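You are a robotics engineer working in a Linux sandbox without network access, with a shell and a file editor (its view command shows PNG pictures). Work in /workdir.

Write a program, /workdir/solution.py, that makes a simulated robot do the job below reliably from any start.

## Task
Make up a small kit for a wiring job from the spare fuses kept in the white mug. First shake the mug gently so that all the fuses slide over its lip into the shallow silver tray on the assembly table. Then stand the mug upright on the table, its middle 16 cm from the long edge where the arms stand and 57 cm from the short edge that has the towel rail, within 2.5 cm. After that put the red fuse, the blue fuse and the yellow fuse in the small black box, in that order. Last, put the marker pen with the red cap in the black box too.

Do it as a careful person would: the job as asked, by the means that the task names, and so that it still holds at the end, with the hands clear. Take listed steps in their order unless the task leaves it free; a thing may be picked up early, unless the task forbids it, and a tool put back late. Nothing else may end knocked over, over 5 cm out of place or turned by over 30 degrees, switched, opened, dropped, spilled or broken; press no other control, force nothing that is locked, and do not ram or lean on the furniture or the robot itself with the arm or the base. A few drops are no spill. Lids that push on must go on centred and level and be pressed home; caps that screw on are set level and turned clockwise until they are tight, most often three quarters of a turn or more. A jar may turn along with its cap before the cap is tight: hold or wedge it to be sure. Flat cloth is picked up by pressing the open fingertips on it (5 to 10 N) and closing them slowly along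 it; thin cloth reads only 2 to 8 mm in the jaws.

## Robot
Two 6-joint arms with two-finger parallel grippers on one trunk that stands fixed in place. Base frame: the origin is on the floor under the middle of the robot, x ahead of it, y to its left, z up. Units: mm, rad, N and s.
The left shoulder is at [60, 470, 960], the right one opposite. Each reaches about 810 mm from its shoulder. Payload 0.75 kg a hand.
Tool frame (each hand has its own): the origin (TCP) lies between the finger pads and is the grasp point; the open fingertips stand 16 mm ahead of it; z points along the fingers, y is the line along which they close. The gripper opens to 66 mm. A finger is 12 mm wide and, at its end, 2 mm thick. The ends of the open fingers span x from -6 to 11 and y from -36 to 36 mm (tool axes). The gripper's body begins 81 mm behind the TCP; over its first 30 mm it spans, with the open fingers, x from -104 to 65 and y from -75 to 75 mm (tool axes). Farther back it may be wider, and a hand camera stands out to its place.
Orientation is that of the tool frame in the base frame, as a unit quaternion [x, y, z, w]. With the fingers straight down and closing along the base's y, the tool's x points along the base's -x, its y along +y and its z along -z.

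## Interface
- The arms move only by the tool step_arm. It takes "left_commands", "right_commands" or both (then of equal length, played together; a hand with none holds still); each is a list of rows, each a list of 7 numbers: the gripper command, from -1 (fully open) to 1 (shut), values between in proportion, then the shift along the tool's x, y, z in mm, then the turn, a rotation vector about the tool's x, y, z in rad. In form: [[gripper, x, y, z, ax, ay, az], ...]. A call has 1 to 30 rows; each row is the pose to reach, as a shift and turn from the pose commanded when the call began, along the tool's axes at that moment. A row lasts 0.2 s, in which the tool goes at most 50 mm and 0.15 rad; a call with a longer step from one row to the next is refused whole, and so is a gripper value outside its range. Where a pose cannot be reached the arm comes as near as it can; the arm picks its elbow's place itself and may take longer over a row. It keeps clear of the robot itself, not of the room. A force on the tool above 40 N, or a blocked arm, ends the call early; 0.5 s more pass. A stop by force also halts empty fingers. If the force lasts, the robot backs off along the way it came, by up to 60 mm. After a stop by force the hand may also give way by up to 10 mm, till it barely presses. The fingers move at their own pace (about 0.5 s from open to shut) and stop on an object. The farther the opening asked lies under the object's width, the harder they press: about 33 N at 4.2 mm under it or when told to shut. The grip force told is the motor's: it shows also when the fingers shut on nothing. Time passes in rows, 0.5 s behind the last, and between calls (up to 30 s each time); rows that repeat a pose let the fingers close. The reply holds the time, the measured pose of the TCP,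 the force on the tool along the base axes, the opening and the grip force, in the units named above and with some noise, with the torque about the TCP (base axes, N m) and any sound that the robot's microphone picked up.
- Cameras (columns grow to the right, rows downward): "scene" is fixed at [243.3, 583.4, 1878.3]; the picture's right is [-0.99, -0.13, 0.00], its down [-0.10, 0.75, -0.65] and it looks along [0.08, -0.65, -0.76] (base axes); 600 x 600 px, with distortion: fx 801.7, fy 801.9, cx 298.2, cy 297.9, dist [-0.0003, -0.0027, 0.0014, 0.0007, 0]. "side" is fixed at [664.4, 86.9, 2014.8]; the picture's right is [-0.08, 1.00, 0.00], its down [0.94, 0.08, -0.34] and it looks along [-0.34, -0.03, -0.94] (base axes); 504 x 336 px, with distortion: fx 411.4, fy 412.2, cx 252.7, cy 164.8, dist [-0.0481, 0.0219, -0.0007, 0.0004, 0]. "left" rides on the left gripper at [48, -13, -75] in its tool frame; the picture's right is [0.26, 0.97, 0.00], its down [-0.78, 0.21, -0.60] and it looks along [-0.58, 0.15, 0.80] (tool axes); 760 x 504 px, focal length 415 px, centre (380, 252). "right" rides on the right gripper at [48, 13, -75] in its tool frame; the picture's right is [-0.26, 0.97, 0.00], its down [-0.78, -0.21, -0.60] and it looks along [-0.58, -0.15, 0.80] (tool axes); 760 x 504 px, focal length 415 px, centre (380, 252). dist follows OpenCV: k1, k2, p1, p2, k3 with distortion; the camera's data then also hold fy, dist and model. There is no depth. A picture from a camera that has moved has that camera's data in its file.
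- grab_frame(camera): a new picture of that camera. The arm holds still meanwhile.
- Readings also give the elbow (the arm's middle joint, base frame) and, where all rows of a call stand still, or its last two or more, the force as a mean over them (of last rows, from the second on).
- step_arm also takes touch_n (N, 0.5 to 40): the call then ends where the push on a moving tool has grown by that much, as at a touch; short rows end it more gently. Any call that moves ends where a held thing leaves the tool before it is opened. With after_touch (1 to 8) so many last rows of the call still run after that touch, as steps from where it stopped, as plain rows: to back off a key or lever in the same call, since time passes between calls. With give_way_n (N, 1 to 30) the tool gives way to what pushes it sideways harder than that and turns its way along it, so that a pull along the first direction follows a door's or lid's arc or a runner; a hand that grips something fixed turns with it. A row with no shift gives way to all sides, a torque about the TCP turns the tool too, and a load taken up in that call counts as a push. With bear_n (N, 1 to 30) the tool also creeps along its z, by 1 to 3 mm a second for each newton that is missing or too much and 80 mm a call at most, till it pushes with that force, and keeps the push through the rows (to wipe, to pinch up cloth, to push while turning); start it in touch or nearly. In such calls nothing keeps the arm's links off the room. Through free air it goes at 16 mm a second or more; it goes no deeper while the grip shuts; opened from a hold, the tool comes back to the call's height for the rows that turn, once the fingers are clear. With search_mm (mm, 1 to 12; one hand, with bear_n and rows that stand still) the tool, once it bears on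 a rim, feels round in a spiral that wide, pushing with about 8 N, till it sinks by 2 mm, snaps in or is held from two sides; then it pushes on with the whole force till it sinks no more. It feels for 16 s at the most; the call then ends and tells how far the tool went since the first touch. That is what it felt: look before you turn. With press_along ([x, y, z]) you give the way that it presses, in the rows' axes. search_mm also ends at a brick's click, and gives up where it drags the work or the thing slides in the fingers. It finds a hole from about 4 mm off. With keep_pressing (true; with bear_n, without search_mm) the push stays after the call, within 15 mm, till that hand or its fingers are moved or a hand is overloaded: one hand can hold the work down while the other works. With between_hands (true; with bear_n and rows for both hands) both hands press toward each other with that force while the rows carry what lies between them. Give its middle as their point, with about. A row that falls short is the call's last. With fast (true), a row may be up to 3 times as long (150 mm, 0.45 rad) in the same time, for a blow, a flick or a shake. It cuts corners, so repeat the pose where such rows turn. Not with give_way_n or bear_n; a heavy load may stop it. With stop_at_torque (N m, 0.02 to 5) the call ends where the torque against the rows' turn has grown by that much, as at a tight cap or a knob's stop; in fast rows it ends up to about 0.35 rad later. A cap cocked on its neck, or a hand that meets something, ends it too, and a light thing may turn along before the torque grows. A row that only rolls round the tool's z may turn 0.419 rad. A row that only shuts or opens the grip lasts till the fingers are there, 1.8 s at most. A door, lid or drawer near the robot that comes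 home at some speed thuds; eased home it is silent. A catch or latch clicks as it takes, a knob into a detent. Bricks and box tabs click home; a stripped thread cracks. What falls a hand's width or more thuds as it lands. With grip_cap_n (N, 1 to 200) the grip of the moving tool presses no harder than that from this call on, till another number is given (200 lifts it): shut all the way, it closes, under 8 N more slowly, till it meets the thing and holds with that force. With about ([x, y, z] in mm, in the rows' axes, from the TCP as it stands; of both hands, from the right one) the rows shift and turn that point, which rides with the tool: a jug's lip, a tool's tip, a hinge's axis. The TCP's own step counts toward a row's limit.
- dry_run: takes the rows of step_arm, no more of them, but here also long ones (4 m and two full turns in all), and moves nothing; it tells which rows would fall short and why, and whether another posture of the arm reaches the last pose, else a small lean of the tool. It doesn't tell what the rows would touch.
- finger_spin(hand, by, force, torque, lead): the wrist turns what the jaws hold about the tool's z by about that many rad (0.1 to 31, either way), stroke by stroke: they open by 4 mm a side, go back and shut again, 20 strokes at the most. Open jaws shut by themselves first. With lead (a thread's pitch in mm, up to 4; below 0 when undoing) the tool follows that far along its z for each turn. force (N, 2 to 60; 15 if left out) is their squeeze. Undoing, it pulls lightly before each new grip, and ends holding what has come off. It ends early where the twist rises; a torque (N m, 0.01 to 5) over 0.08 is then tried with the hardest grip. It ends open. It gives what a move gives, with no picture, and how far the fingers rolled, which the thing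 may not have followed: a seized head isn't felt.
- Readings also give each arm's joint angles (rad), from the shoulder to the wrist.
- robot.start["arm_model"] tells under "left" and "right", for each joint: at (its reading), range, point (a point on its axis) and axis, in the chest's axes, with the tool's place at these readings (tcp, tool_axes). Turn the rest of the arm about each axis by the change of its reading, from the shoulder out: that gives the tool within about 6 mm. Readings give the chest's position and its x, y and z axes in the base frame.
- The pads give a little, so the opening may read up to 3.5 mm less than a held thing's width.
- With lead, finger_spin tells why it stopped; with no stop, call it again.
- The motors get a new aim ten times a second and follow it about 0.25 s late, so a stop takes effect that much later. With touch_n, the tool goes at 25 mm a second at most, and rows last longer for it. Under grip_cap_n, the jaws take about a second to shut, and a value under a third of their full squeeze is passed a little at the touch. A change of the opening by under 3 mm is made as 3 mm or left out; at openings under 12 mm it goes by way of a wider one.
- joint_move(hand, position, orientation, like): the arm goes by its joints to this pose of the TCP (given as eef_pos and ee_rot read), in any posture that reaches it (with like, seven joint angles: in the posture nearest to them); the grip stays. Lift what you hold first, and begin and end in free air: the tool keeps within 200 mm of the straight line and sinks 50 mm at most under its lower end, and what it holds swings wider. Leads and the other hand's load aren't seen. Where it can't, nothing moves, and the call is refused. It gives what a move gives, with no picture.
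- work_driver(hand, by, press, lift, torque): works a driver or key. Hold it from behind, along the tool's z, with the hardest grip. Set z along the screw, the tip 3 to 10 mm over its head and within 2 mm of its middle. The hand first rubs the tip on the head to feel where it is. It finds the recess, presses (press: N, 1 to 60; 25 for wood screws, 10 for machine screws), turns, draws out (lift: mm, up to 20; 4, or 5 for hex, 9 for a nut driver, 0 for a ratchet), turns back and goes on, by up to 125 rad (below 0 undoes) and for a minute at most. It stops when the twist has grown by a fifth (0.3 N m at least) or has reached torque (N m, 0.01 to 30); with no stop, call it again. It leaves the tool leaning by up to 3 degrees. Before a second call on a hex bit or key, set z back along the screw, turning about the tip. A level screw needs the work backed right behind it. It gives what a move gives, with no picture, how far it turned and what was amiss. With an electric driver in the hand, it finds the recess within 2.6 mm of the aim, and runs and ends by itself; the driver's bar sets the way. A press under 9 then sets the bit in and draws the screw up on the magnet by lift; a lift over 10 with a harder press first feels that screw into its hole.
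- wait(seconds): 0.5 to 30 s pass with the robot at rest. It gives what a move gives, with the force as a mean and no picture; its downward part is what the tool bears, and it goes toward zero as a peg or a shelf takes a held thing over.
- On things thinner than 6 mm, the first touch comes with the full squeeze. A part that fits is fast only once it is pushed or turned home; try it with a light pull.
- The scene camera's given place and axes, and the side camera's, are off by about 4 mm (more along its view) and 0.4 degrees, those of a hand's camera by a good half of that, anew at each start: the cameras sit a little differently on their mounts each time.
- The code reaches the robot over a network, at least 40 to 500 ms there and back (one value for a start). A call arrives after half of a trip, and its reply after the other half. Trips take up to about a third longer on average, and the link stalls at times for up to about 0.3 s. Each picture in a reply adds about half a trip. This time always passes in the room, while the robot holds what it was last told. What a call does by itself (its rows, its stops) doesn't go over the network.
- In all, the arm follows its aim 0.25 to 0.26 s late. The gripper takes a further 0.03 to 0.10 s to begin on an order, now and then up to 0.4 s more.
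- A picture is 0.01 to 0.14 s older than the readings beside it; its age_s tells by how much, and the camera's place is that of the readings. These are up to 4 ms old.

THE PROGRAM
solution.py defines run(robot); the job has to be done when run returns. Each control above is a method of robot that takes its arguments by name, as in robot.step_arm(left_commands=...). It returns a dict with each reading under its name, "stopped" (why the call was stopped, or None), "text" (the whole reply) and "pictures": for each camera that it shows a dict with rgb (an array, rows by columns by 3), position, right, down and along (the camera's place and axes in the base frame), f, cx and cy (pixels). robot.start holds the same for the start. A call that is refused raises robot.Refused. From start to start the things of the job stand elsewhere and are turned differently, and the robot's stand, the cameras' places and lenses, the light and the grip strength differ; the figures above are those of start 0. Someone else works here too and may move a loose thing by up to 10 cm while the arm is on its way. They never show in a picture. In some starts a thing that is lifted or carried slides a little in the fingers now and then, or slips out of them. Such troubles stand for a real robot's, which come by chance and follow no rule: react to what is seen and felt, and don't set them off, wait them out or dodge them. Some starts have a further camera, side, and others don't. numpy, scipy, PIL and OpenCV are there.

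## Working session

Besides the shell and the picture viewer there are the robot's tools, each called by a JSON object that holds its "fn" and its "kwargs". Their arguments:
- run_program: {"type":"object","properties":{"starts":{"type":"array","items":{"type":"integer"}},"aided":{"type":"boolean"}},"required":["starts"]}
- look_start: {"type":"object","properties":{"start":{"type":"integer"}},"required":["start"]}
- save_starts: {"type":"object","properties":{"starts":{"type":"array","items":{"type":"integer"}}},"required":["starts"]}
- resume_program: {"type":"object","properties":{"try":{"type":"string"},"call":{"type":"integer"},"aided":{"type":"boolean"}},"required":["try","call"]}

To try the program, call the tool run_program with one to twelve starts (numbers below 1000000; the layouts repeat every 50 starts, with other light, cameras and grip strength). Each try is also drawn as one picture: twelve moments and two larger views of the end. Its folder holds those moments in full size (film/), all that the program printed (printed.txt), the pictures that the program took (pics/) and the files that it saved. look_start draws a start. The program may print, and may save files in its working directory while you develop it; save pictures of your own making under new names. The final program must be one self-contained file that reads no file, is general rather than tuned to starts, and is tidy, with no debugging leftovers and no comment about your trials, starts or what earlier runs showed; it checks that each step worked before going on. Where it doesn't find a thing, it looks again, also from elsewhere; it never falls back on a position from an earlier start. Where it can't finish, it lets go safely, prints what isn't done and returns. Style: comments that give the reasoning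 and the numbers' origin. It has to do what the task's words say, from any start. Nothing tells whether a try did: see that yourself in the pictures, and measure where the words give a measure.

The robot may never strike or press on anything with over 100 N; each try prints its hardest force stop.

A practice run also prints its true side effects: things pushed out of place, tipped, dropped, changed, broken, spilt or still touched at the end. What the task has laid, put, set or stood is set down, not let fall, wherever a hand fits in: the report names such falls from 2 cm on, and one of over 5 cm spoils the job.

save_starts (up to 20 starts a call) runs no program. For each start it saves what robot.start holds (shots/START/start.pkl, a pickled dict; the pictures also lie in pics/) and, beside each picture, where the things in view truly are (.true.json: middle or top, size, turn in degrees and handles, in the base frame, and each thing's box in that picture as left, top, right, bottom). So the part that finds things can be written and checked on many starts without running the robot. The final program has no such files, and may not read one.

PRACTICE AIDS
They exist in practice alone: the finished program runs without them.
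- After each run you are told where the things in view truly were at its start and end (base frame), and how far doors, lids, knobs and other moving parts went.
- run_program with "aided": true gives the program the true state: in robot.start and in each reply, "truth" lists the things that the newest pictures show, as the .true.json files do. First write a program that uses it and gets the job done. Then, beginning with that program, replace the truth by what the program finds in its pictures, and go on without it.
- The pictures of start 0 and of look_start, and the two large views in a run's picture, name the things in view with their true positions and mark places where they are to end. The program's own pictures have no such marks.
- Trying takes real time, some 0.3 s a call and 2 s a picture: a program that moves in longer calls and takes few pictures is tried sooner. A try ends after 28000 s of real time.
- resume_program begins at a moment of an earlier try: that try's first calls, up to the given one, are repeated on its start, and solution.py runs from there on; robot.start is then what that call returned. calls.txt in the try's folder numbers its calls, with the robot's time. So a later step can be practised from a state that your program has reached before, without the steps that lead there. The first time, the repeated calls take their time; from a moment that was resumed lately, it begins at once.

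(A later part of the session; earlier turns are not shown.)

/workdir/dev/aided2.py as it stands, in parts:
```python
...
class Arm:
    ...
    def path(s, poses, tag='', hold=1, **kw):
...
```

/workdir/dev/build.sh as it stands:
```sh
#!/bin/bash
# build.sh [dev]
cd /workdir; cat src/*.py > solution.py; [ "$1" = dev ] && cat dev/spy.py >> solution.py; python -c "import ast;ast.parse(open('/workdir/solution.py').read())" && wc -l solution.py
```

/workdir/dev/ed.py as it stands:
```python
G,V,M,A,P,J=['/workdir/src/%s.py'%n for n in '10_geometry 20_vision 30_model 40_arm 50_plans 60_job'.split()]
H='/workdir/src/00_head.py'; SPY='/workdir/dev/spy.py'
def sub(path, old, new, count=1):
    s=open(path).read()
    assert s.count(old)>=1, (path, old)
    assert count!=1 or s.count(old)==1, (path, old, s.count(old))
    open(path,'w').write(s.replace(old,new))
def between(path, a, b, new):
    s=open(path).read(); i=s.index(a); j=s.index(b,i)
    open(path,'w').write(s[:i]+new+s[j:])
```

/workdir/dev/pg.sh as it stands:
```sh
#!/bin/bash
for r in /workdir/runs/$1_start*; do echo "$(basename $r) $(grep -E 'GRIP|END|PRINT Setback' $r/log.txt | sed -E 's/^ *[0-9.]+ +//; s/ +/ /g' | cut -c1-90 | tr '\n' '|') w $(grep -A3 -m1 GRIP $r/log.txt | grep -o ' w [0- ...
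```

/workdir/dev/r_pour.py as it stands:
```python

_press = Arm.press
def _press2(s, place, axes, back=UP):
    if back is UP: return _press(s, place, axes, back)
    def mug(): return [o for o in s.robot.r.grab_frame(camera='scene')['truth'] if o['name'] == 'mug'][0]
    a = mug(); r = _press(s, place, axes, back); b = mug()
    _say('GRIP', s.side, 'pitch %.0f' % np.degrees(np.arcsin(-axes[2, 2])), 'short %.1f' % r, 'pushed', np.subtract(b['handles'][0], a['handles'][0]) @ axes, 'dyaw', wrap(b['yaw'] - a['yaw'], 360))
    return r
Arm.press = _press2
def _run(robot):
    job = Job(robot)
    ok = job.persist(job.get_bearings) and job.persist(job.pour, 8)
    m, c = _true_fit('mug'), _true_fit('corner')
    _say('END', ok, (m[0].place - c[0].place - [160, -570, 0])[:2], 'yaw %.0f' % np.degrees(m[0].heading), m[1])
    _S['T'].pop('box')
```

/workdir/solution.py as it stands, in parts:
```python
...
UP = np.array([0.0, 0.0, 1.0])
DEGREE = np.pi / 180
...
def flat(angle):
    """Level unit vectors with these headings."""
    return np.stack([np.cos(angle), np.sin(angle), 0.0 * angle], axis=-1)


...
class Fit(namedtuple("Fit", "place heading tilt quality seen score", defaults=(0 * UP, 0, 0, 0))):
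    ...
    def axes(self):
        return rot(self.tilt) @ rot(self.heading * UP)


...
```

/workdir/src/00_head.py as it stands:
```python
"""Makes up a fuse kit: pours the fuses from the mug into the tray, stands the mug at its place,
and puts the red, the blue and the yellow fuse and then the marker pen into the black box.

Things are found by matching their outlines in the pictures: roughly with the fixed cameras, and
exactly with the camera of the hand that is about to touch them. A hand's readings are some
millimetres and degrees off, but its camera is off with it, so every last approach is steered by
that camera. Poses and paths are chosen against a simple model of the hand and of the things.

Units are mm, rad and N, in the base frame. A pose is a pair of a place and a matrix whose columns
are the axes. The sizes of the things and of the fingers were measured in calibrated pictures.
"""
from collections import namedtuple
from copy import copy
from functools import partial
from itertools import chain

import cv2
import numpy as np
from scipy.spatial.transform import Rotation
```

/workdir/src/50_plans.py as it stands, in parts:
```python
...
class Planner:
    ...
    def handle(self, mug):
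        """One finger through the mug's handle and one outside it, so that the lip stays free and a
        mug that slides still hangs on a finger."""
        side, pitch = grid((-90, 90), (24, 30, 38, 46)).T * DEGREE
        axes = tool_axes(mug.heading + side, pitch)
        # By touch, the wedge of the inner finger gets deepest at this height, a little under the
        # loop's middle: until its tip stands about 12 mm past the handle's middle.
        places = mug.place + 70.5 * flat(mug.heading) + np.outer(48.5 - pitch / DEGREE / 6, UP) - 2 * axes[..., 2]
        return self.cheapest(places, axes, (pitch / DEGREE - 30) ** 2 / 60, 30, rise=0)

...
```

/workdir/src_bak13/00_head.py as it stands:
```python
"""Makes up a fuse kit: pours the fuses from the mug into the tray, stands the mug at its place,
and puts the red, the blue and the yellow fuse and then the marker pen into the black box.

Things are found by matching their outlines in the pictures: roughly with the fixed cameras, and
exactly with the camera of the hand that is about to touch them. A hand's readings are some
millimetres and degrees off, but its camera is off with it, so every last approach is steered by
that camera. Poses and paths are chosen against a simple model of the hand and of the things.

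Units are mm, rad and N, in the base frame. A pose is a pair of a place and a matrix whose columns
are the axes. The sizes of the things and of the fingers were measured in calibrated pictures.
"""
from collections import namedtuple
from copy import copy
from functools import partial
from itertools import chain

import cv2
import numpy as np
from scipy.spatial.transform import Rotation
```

```bash
cd /workdir; sed -n 330,630p src/60_job.py
```

```text
        view, first = self.fixed_view("scene"), copy(first)
        arm.hide_in(view)
        first.open = view.open
        pose = pose_of("tray", self.things["tray"])
        before, now = (one.quality(SHAPES["tray"], *pose, 1.5)[0] for one in (first, view))
        return before - now < 0.22    # halfway from a true fit down to a chance one

    def pour(self):
        """Shakes the mug out over the tray, as long as that is seen to stay put, and sets it down."""
        for arm in self.arms:
            if arm.held == "mug":
                self.set_mug_down(arm)
            elif arm.held:
                self.put(arm, "tray")
        if "shaken" in self.tried:
            self.park(self.left)
            lying = self.fuses_in("tray")
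            missing, twice = [name for name in FUSES if name not in lying], self.tried.count("shaken") > 1
            # After a second shaking, one that doesn't show either lies under another or has bounced out.
            if not missing or (twice and self.topmost(lying)):
                return True
            if twice:
                self.fetch_fuse(missing[0])
                return False
        shift, first = self.mug_shift(), self.fixed_view("scene")
        arm = self.take_mug(shift, to_pour=True)
        stances, _ = self.planner(arm).pour(self.stances[-1], self.things["tray"])
        self.swing_mug(arm, stances[0], 12)
        for stance in stances[1:]:
            if self.tried.count("alarm") < 3 and not self.tray_stays(arm, first):    # three in a row are false
                self.tried.append("alarm")
                raise Setback("the tray seems to have been moved")
            self.swing_mug(arm, stance, 4, wobble=6 * flat(stance[2]))
        self.tried.append("shaken")
        return False

    def stand_mug(self, within):
        """Checks that the mug stands within so many mm of its place, and stands it there if not.

        A miss under 25 mm comes from how the mug hangs in the fingers and tends to recur, so the next
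        go aims past by half of it. Each go is also a risk, and has to be worth more than the last.
        """
        for arm in self.arms:
            if arm.held:
                self.set_mug_down(arm)
        shift = self.mug_shift()
        if length(self.mug_spot - self.things["mug"].place) < min(within + 2 * len(self.tried), 21):
            return True
        self.tried.append(shift * (length(shift) < 25))
        self.take_mug(shift + np.sum(self.tried, axis=0) / 2)
        return False

    # The box

    def take(self, arm, name, plan):
        """Lifts a fuse or the pen."""
        depth = -1.5 if self.topmost([name]) else 2    # deeper, the fingertips would pinch a fuse under it too
        if "pair" in self.tried:    # where they did so anyway, they try higher up the fuse's 8 mm
            depth -= (1.5, 3)[self.setbacks % 2]
        place, axes = self.steer(arm, name, plan, (70, 30))
        if arm.press(place - depth * UP, axes) > 9:
            raise Setback(f"a finger landed beside the {name} on something else")
        arm.set_opening(0, force=25 if name == "pen" else 15, rows=6)
        # The pads give by up to 3.5 mm. With a wall or a second fuse in them, the width is none of the thing's own.
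        if not any(-3.6 < arm.width - width < 2 for width in WIDTHS[name]) or arm.width > plan.opening - 2:
            raise Setback(f"the fingers didn't close on the {name} alone")
        arm.take_on(name, *pose_of(name, self.things[name]))
        arm.withdraw()
        if arm.width < 3:
            raise Setback(f"the {name} slipped out")

    def holds_pair(self, arm, earlier):
        """Whether a fuse that isn't due yet is pinched along with the held one. Only what is in the
        fingers has kept its place in the hand's picture since the `earlier` view from elsewhere."""
        view, later = arm.look(), slice(FUSES[arm.held] + 1, None)
        kept = np.minimum(earlier.colours[later], view.colours[later]).max(axis=0) * view.open > 0.6
        apart = length(np.argwhere(kept)[:, ::-1] - view.pixels(arm.load_pose()[0]))
        return (apart < 120).sum() > 400    # in pixels: a fuse's length, and a sliver of it 1 mm wide

    def put(self, arm, container):
        """Lays what the hand holds on the floor of the tray or the box."""
        name = arm.held
        if self.setbacks and self.tried[-1:] == ["put"]:
            self.locate(arm, container)
        self.tried.append("put")
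        fit = self.things[container]
        plan = self.planner(arm).drop(container, fit, self.right.shoulder if container == "tray" else fit.place)
        rim = SIZES[container][2] - FLOOR
        watchful = container == "box" and name in list(FUSES)[:-1] and self.tried.count("pair") < 4
        earlier = arm.look() if watchful else None
        place, axes = self.steer(arm, container, plan, (rim + 40, rim + 14))
        if watchful and self.holds_pair(arm, earlier):
            self.tried.append("pair")
            arm.withdraw()
            self.put(arm, "tray")
            raise Setback(f"another fuse came along with the {name}")
        # It may come to rest on a fuse that stands on edge, or have turned in the fingers, but not on the rim.
        if arm.press(place - 4 * UP, axes) > min(32, rim - 4):
            raise Setback(f"the {name} didn't get down into the {container}")
        self.things[name], arm.held = fit_of(*arm.load_pose()), None
        self.tried.append(f"let go in the {container}")
        arm.set_opening(plan.opening)
        if container == "box" and plan.opening < 20:    # a fuse left on edge would be in the pen's way: tip it over
            arm.line(arm.place + 10 * UP, axes, 5)
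            arm.line(arm.place + np.copysign(16, (fit.place - place) @ axes[:, 1]) * axes[:, 1], axes, 5)
        arm.withdraw()

    def inward(self, name):
        """A shift of a fuse by its own length toward the tray's middle."""
        return 30 * flat(heading_of(self.things["tray"].place - self.things[name].place))

    def draw_out(self, arm, name, plan):
        """Draws a fuse away from the walls under the shut fingertips."""
        shift = self.inward(name)
        place, axes = self.steer(arm, name, plan._replace(opening=44), (70, 35))    # shut, they would hide it
        arm.set_opening(0)
        if arm.width > 2:
            raise Setback(f"the fingers shut on something over the {name}")
        height = np.ptp(outline(name) @ self.things[name].axes[2])
        short, free = arm.press(place - FUSE_BODY[2] * UP, axes), arm.trail()
        if short > height + 9:
            raise Setback(f"the fingertips didn't get down to the {name}")
        if short > 3:    # on the tray's floor they would drag the tray along
            arm.line(arm.place - 7 * UP, axes, 4)    # that presses with some 7 N
        arm.line(arm.place + shift, axes, 4)
        arm.line(arm.place + 2 * UP, axes, 4, trail=free)
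        arm.way_out = arm.place + way_back(axes, RISE, 70), axes, RISE
        arm.withdraw()

    def slide_tray(self, plan, shift):
        """Slides the tray by its wall with the right hand."""
        arm = self.right
        place, axes = self.steer(arm, "tray", plan, (70, 30))
        if arm.press(place, axes) > 8:
            raise Setback("a finger landed on the tray's rim")
        arm.set_opening(0, force=15, rows=6)
        if not 2 < arm.width < 6:
            raise Setback("the fingers missed the tray's wall")
        tray, start = self.things["tray"], arm.place
        try:
            arm.line(start + shift, arm.axes, 5)
        finally:
            shift = (arm.place - start) * (1, 1, 0)
            self.things["tray"], self.slid = tray._replace(place=tray.place + shift), self.slid + shift
            arm.way_out = arm.place + way_back(axes, plan.rise, 70), axes, plan.rise
        arm.set_opening(plan.opening)
        arm.withdraw()

    def pull_tray(self, wanted):
        """Slides the tray as nearly by `wanted` as the things round it and the table's edge allow.
        Tells whether there was anything to gain."""
        arm, tray, edge = self.right, self.things["tray"], self.things["edge"]
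        self.locate(arm, "pen")
        plan, staying = self.planner(arm).wall(tray, wanted), self.planner(arm, ["tray", *FUSES]).solids
        shifts = grid(range(-100, 101, 5), range(-100, 101, 5), [0])
        cost = length(shifts - wanted) / 10 + strain(arm.joints(plan.place + shifts, plan.axes))
        cost += 100 * ((tray.place + shifts - edge.place) @ flat(edge.heading) < 100)    # half its diagonal
        for way in (shifts / 2, shifts):
            cost += crowding(staying, outline("tray"), tray.place + way, rot(tray.heading * UP), room=8)
            cost += crowding(staying, arm.points(plan.opening), plan.place + way, plan.axes, room=3)
        shift = shifts[cost.argmin()]
        worthwhile = length(wanted - shift) < length(wanted) - 15 and plan.cost < RISKY
        if worthwhile:
            self.slide_tray(plan, shift)
        return worthwhile

    def put_tray_back(self):
        """Slides the tray back the way it came, all but 12 mm, which keeps it off the mug."""
        if length(self.slid) < 25:
            return True
        self.locate(self.right, "tray")
        shift = -self.slid * (1 - 12 / length(self.slid))
        plan = self.planner(self.right).wall(self.things["tray"], shift)
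        if plan.cost > 2 * RISKY:
            raise Setback("there is no safe hold on the tray")
        self.slide_tray(plan, shift)
        return False

    def fetch_fuse(self, name, seen_in_box=False):
        """Looks for this fuse and goes at it, anew if a nearer look shows that it lies otherwise."""
        lying = self.fuses_in("tray")
        if name not in lying and name != self.lost:    # then it may lie under another
            name = self.topmost(lying) or name
        if name not in lying and seen_in_box:    # it came along with an earlier one, so it goes in anew, in its turn
            self.tried.append("anew")
        elif name not in lying:
            self.find_lost(name)
        self.park(self.left)
        for _ in range(3):
            try:
                return self.get_at(name, lying)
            except Surprise:
                for arm in self.arms:
                    arm.withdraw()
        raise Setback(f"can't make out how the {name} lies")

    def get_at(self, name, lying):
        """Takes this fuse; or, if it lies badly, does what makes it easiest to take next time.

        Each detour is priced by the handling that it adds: 4 to lay a neighbour aside, 6 for the left
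        hand to pass a fuse on by way of the tray, and 9 to draw it clear, which is the least sure.
        """
        fit, ways = self.things[name], []
        offsets = {other: self.things[other].place - fit.place for other in lying if other != name}
        covered = sum(offset[2] > 3 and length(offset[:2]) < 25 for offset in offsets.values())
        nearer = (self.right.shoulder - fit.place) * (1, 1, 0)
        for arm, detour in ((self.right, 0), (self.left, 6)):
            plan = self.grasp(arm, name)
            ways.append(Way(plan.cost + detour + 10 * covered, self.take, arm, name, plan))
            if name not in lying or (ways[0].cost < 6 and not self.tried):
                continue
            # From 570 mm on the hand has to lean, and by 660 mm so far that the walls are mostly in its way.
            too_far = length(nearer) > (660 if plan.cost < RISKY else 570)
            if arm is self.right and too_far and self.pull_tray(100 * nearer / length(nearer)):
                return
            for other in (other for other, offset in offsets.items() if length(offset) < 60):
                plan, then = self.grasp(arm, other), self.grasp(self.right, name, [other])
                ways.append(Way(plan.cost + then.cost + detour + 4, self.take, arm, other, plan))
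            plan = self.planner(arm, [name]).fingertip(fit, self.inward(name))
            ways.append(Way(plan.cost + detour + 9, self.draw_out, arm, name, plan))

        def price(way):
            """A knock is worse than a detour, and what has been tried in vain is less promising."""
            return way.cost + max(way.plan.cost - RISKY, 0) + 4 * self.tried.count((way.action, way.arm, way.name))

        best = min((way for way in ways if way.plan.cost < 2 * RISKY), key=price, default=None)
        if not best:
            raise Setback(f"there is no safe way to get at the {name}")
        self.tried.append((best.action, best.arm, best.name))
        self.park(*(arm for arm in self.arms if arm is not best.arm))
        best.action(best.arm, best.name, best.plan)

    def find_lost(self, name):
        """Looks for a fuse on the table: first where it was last known, then all along. Other things
        there have its colour too, so only a good fit counts."""
        last = self.things.get(name, self.things["tray"])
        for view in chain([self.view_from(self.right, last.place, 300, 20 * DEGREE)], self.sweep()):
            for other in ("pen", "box"):
                place, axes = pose_of(other, self.things[other])
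                view.cover(place + outline(other) @ axes.T, 12)
            fit = find_fuse(view, name, self.room_at(self.things["edge"].place))
            if fit and fit.quality > SURE:
                self.things[name] = fit
                return
        raise Setback(f"can't find the {name}")

    def box_up(self, name):
        """Puts a fuse or the pen in the box, or checks that it is there."""
        for arm in self.arms:
            if arm.held:
                self.put(arm, "box" if arm is self.right and arm.held == name else "tray")
                return False
        self.park(self.left)
        seen = name in self.fuses_in("box")
        if name in FUSES:
            # A glint on the rim may pass for a fuse, so one look counts only if the hand has put it there.
            if seen and "let go in the box" in self.tried:
                return True
            if seen and self.tried.count("anew") > 2:
                self.given_up.append(f"lay the {name} in the box in its turn")
                return True
            self.fetch_fuse(name, seen)
            return False
        self.locate(self.right, name)
        box, (place, axes) = self.things["box"], pose_of(name, self.things[name])
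        ends = place + np.outer((-1, 1), axes[:, 0]) * PEN_SIZE[0] / 2
        # With an end on the rim, the pen would be 9 mm higher than that.
        if gap(room_in("box", box), ends).max() < 6 and ends[:, 2].max() < box.place[2] + BOX_SIZE[2] + 2:
            return True
        self.take(self.right, name, self.grasp(self.right, name))
        return False

    def clear_away(self):
        """Sets down whatever is still held, and takes both hands back."""
        self.recover()
        for arm in self.arms:
            if arm.held == "mug":
                self.set_mug_down(arm)
            elif arm.held:
                arm.press(np.r_[arm.place[:2], TABLE], arm.axes)
                arm.held, arm.way_out = None, (arm.place + 80 * UP, arm.axes, 0)
                arm.set_opening(arm.width + 10)
                arm.withdraw()
        self.park(*self.arms)
        return True


def run(robot):
    job = Job(robot)
    steps = [("find the table's edges and the things", job.get_bearings),
             ("shake the fuses into the tray", job.pour),
             ("stand the mug at its place", partial(job.stand_mug, 14)),
             *[(f"put the {name} in the box", partial(job.box_up, name)) for name in FUSES],
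             ("put the pen in the box", partial(job.box_up, "pen")),
             ("leave the tray at its place", job.put_tray_back),
             ("check that the mug still stands at its place", partial(job.stand_mug, 21))]
    while steps and job.persist(steps[0][1]):
        steps.pop(0)
    job.persist(job.clear_away, goes=3)
    undone = job.given_up + [what for what, _ in steps]
    print("Not done: " + "; ".join(undone) if undone else "All done.")
```

```bash
cd /workdir; ls runs | tail -30; dev/pg.sh 057; cat dev/spy.py | head -120
```

```text
048_start2055
048_start2056
048_start2057
049_start2048
050_start2048
051_start2058
051_start2059
051_start2060
051_start2061
051_start2062
051_start2063
051_start2064
051_start2065
051_start2066
051_start2067
051_start2068
051_start2069
052_start2068
053_start2068
054_start2068
055_start2068
056_start2068
057_start1023
057_start1025
057_start1028
057_start1039
057_start1042
057_start2068
057_start216
057_start44
057_start1023 GRIP left pitch 30 short 1.4 pushed [-3. -0.6 5.2] dyaw 4.0|END True [1.8 2. ] yaw -171 0| w 9.9 tilt 29 pour 105 121 128 136 144 
057_start1025 GRIP right pitch 30 short 1.0 pushed [-2.5 -1.1 4.3] dyaw -2.0|END True [-1.9 9.1] yaw 162 0| w 9.6 tilt 29 pour 94 108 117 125 132 
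057_start1028 GRIP left pitch 30 short 1.6 pushed [-4. 1.7 7. ] dyaw 4.0|END True [ 8.8 -11. ] yaw -171 0| w 10.1 tilt 19 pour 84 100 107 115 123 
057_start1039 GRIP left pitch 30 short 0.1 pushed [-2. 1.1 3.4] dyaw 2.0|END True [ 2. -8.7] yaw -179 0| w 9.7 tilt 27 pour 89 103 111 119 127 
057_start1042 GRIP right pitch 30 short 0.5 pushed [-2. -0.9 3.5] dyaw -2.0|END True [-0. 8.3] yaw -176 0| w 9.8 tilt 22 pour 82 97 105 113 121 
057_start2068 GRIP right pitch 30 short 0.9 pushed [0. 0. 0.] dyaw 0.0|END True [-3. 4.7] yaw -178 0| w 9.9 tilt 25 pour 87 102 110 118 126 
057_start216 GRIP left pitch 30 short 0.6 pushed [-3. 3. 5.2] dyaw 2.0|END True [ 9. -14.3] yaw -178 0| w 9.6 tilt 26 pour 81 95 103 111 119 
057_start44 GRIP left pitch 30 short 0.2 pushed [-2. 0.8 3.5] dyaw 2.0|END True [ 1. -16.3] yaw 179 0| w 9.4 tilt 27 pour 86 101 109 118 126 


# ======================= DEV ONLY =======================
import pickle as _pk, time as _tm, builtins as _bi, traceback as _tb
np.set_printoptions(precision=1, suppress=True, linewidth=250)
_S = dict(T={}, depth=0, clock=0, n=0, log=[], txt=None, setbacks=[], ind=0)
def _say(*a):
    if _S['txt'] is None: _S['txt'] = open('log.txt', 'w')
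    _bi.print('%6.1f' % _S['clock'], ' ' * _S['ind'], *a, file=_S['txt'], flush=True)
def print(*a):
    _say('PRINT', *a)
    if a[0] == 'Setback:': _S['setbacks'].append('%.0f' % _S['clock'])
    else: _bi.print(*[str(x)[:50] for x in a], 'setbacks', len(_S['setbacks']))
def _truth(items):
    T = _S['T']; fs = []
    for o in items:
        n = o['name'] if o['name'] != 'parts tray' else ('tray' if o['size'][2] < 40 else 'box')
        n = 'pen' if n == 'marker pen' else n
        if n == 'fuse': fs.append(o); continue
        if n in ('tray', 'box', 'pen', 'mug') and n in T and n not in [a.held for a in _S['job'].arms] and n not in _S.get('was', ()):
            if np.abs(np.subtract(T[n]['centre'], o['centre'])).max() > 3: _say('MOVED', n, T[n]['centre'], T[n]['yaw'], '->', o['centre'], o['yaw'], o['tilt'])
        T[n] = o
    T['fuses'] = fs; _S['was'] = [a.held for a in _S['job'].arms] if 'job' in _S else []
def _true_fit(n, near=None):
    T = _S['T']
    if n == 'corner' and 'assembly table' in T:
        top = T['assembly table']['top']; return Fit(np.array([top[0] - 412, top[1] + 923, 920.]), 0.), 0
    if n in FUSES:
        if not T.get('fuses'): return None
        c = near.place + 6 * near.axes[:, 1]; o = min(T['fuses'], key=lambda o: length(o['centre'] - c))
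        return Fit(np.array(o['centre']) - 6 * near.axes[:, 1], np.radians(o['yaw'])), o['tilt']
    if n not in T: return None
    o = T[n]; a = np.radians(o['yaw']); c = np.array(o['centre'], float)
    if n == 'mug': c -= 19 * flat(a)
    return Fit(np.array([c[0], c[1], c[2] if n == 'pen' else c[2] - o['size'][2] / 2]), a), o['tilt']
class _Spy:
    def __init__(s, r): s.r = r; s.start = r.start; s.Refused = r.Refused; s.calls = 0
    def step_arm(s, **k):
        r = s.r.step_arm(**k); _S['clock'] = r['clock']; s.calls += 1
        h = 'left' if 'left_commands' in k else 'right'
        extra = [l for l in r['text'].split('\n') if not l.startswith(('left', 'right', 'chest', 'clock', 'stopped', 'truth'))]
        _say('.%d' % s.calls, h[0], len(k[h + '_commands']), np.array(r[h + '_eef_pos']), 'F', np.round(r[h + '_contact_force']), 'w', r[h + '_width'], r[h + '_grasp_force'], 'J', np.round(np.array(r[h + '_joint angles'])[[1, 3, 5]] * 100).astype(int), (r['stopped'] or '')[:60], extra or '')
        return r
    def grab_frame(s, camera):
        r = s.r.grab_frame(camera=camera); s.calls += 1
        if 'truth' in r: _truth(r['truth'])
        _say('.%d' % s.calls, 'PIC', camera)
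        return r
def _draw(view, name, fit, path):
    im = np.ascontiguousarray(view.rgb[..., ::-1]).copy()
    cs, _ = cv2.findContours(view.open, cv2.RETR_LIST, cv2.CHAIN_APPROX_SIMPLE); cv2.drawContours(im, cs, -1, (255, 0, 255), 1)
    R = fit.axes; o = fit.place if name in LOOSE else view.pivot + rot(fit.tilt) @ (fit.place - view.pivot)
    for m in SHAPES[name]:
        P = o + R @ m[:3]; t = R @ m[3:6]; c = P - view.eye
        if (R @ m[6:9]) @ c > 0 or m[10]: continue
        s = np.cross(t, c); d = length(s); s /= d; r = m[9]
        P = P + np.cross(t, s) * r * r / d + s * r * np.sqrt(max(0, 1 - r * r / d / d))
        if (P - view.eye) @ view.axes[2] < 5: continue
        a, b = (np.clip(view.pixels(np.array([P - 1.2 * t, P + 1.2 * t])) - 0.5, -3000, 3000) * 16).astype(int)
        cv2.line(im, tuple(a), tuple(b), (0, 255, 0), 1, cv2.LINE_AA, 4)
    cv2.putText(im, path + ' %s q%.2f' % (name, fit.quality), (4, 20), 0, 0.7, (0, 255, 255), 2)
    cv2.imwrite(path + '.jpg', im)
def _wrap_fit(f):
    def g(view, name, *a, **k):
        _S['depth'] += 1; t = _tm.process_time()
        try: fit = f(view, name, *a, **k)
        finally: _S['depth'] -= 1
        if _S['depth'] == 0:
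            if fit is None: _say('   ', f.__name__, name, None); return fit
            _S['n'] += 1; tf = _true_fit(name, fit)
            per = np.pi / 2 if name in FUSES else 2 * np.pi if name == 'mug' else np.pi
            err = 'ERR %s yaw %.1f ttilt %d' % (fit.place - tf[0].place, np.degrees(wrap(fit.heading - tf[0].heading, per)), tf[1]) if tf else ''
            _say('   #%d' % _S['n'], f.__name__, name, fit.place, 'h %.0f' % np.degrees(fit.heading), 'tilt', np.degrees(fit.tilt[:2]), 'q %.2f seen %.2f' % (fit.quality, fit.seen), err, '%.1fs' % (_tm.process_time() - t))
            _draw(view, name, fit, 'f%03d' % _S['n'])
            _S['log'].append(dict(n=_S['n'], f=f.__name__, name=name, png=cv2.imencode('.png', view.rgb)[1] if view is not _S.get('lastview') else None, open=np.packbits(view.open), eye=view.eye, axes=view.axes, focal=view.focal, middle=view.middle,
                                  pivot=view.pivot, on_hand=view.on_hand, fit=tuple(fit), args=[tuple(x) if isinstance(x, tuple) else x for x in a if not callable(x) and not (isinstance(x, np.ndarray) and x.size > 500)], kw={n: tuple(x) if isinstance(x, tuple) else x for n, x in k.items()}, T=dict(_S['T']),
                                  things={n: tuple(x) for n, x in _S['job'].things.items()}))
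            _S['lastview'] = view
        return fit
    return g
refine, search, find_fuse = map(_wrap_fit, (refine, search, find_fuse))
def _short(x):
    if isinstance(x, Arm): return x.side
    if isinstance(x, Plan): return 'Plan(%.1f at %s h %.0f p %.0f open %.0f)' % (x.cost, x.place, np.degrees(heading_of(x.axes[:, 1])) - 90, np.degrees(np.arcsin(np.clip(-x.axes[2, 2], -1, 1))), x.opening)
    if isinstance(x, (View, Fit)): return '_'
    if isinstance(x, (tuple, list)): return ' '.join(map(_short, x))
    if isinstance(x, np.ndarray) and x.ndim > 1: return '[]'
    if isinstance(x, (float, np.floating)): return '%.1f' % x
    return str(x)
def _wrap(cls, n, enter=True):
    f = getattr(cls, n)
    def g(s, *a, **k):
        if enter: _say(n, _short(a))
        _S['ind'] += 1
        try: r = f(s, *a, **k)
        finally: _S['ind'] -= 1
        if r is not None and n not in ('locate', 'view_from'): _say(n, '=', _short(r), ('| off %s' % (s.place - a[0])) if n == 'press' else '')
        if n == 'settle': _say('settled', s.place - a[0], '%.1f' % np.degrees(length(rotvec(s.axes.T @ a[1]))), np.round(s.trail * 1000).astype(int).tolist())
        if n == 'take_mug' or n == 'check_grip' or (n == 'swing_mug'):
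            arm = r if n == 'take_mug' else a[0]
            if arm.held: p, R = arm.load_pose(); _say('   LOAD', arm.held, p + (R @ [19, 0, 47.5] if arm.held == 'mug' else 0), 'tilt %.1f' % np.degrees(np.arccos(R[2, 2])), 'true(last pic)', {k: _S['T'].get(arm.held, {}).get(k) for k in ('centre', 'tilt', 'yaw')})
        if n == 'fuses_in': _say('   TRUE fuses', [(o['centre'], o['yaw'], o['tilt']) for o in _S['T'].get('fuses', [])])
        return r
    setattr(cls, n, g)
for _n in 'holds_pair recover steer survey locate fuses_in check_grip get_bearings mug_shift take_mug swing_mug set_mug_down pour stand_mug take put draw_out fetch_fuse get_at find_lost slide_tray pull_tray put_tray_back box_up clear_away'.split(): _wrap(Job, _n)
for _n in 'grasp wall drop fingertip handle pour viewpoint'.split(): _wrap(Planner, _n, False)
for _n in 'press'.split(): _wrap(Arm, _n, False)
_wrap(Arm, 'fold'); _wrap(Job, 'mug_cost', False)
_stays = Job.tray_stays
def _stays2(s, arm, first):
    views = []; look = s.fixed_view
    s.fixed_view = lambda c: (views.append(look(c)), views[-1])[1]
    try: r = _stays(s, arm, first)
    finally: del s.fixed_view
    first = copy(first); first.open = views[0].open; fit = s.things['tray']
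    m = [v.quality(SHAPES['tray'], *pose_of('tray', fit), 1.5) for v in (first, views[0])]
    _S['n'] += 1; _draw(views[0], 'tray', fit, 'f%03d' % _S['n'])
    _say('   #%d' % _S['n'], 'tray_stays', r, 'seen %.2f drop %.2f' % (m[0][1], m[0][0] - m[1][0]), 'true mug', _S['T']['mug']['centre'], _S['T']['mug']['tilt'], 'read', arm.load_pose()[0] + arm.load_pose()[1] @ [19, 0, 47.5], 'fuses', [o['centre'] for o in _S['T']['fuses']])
    return r
Job.tray_stays = _stays2
```

```bash
cd /workdir; python - <<'E'
import sys; sys.path.insert(0,'/workdir/dev')
from ed import *
sub(P, "mug.place + 70.5 * flat(mug.heading) + np.outer(48.5 - pitch / DEGREE / 6, UP) - 2 * axes[..., 2]", "mug.place + 71.5 * flat(mug.heading) + np.outer(53.5 - pitch / DEGREE / 6, UP) - 2 * axes[..., 2]")
E
dev/build.sh dev; cat dev/r_pour.py >> solution.py
```

```text
1709 solution.py
```

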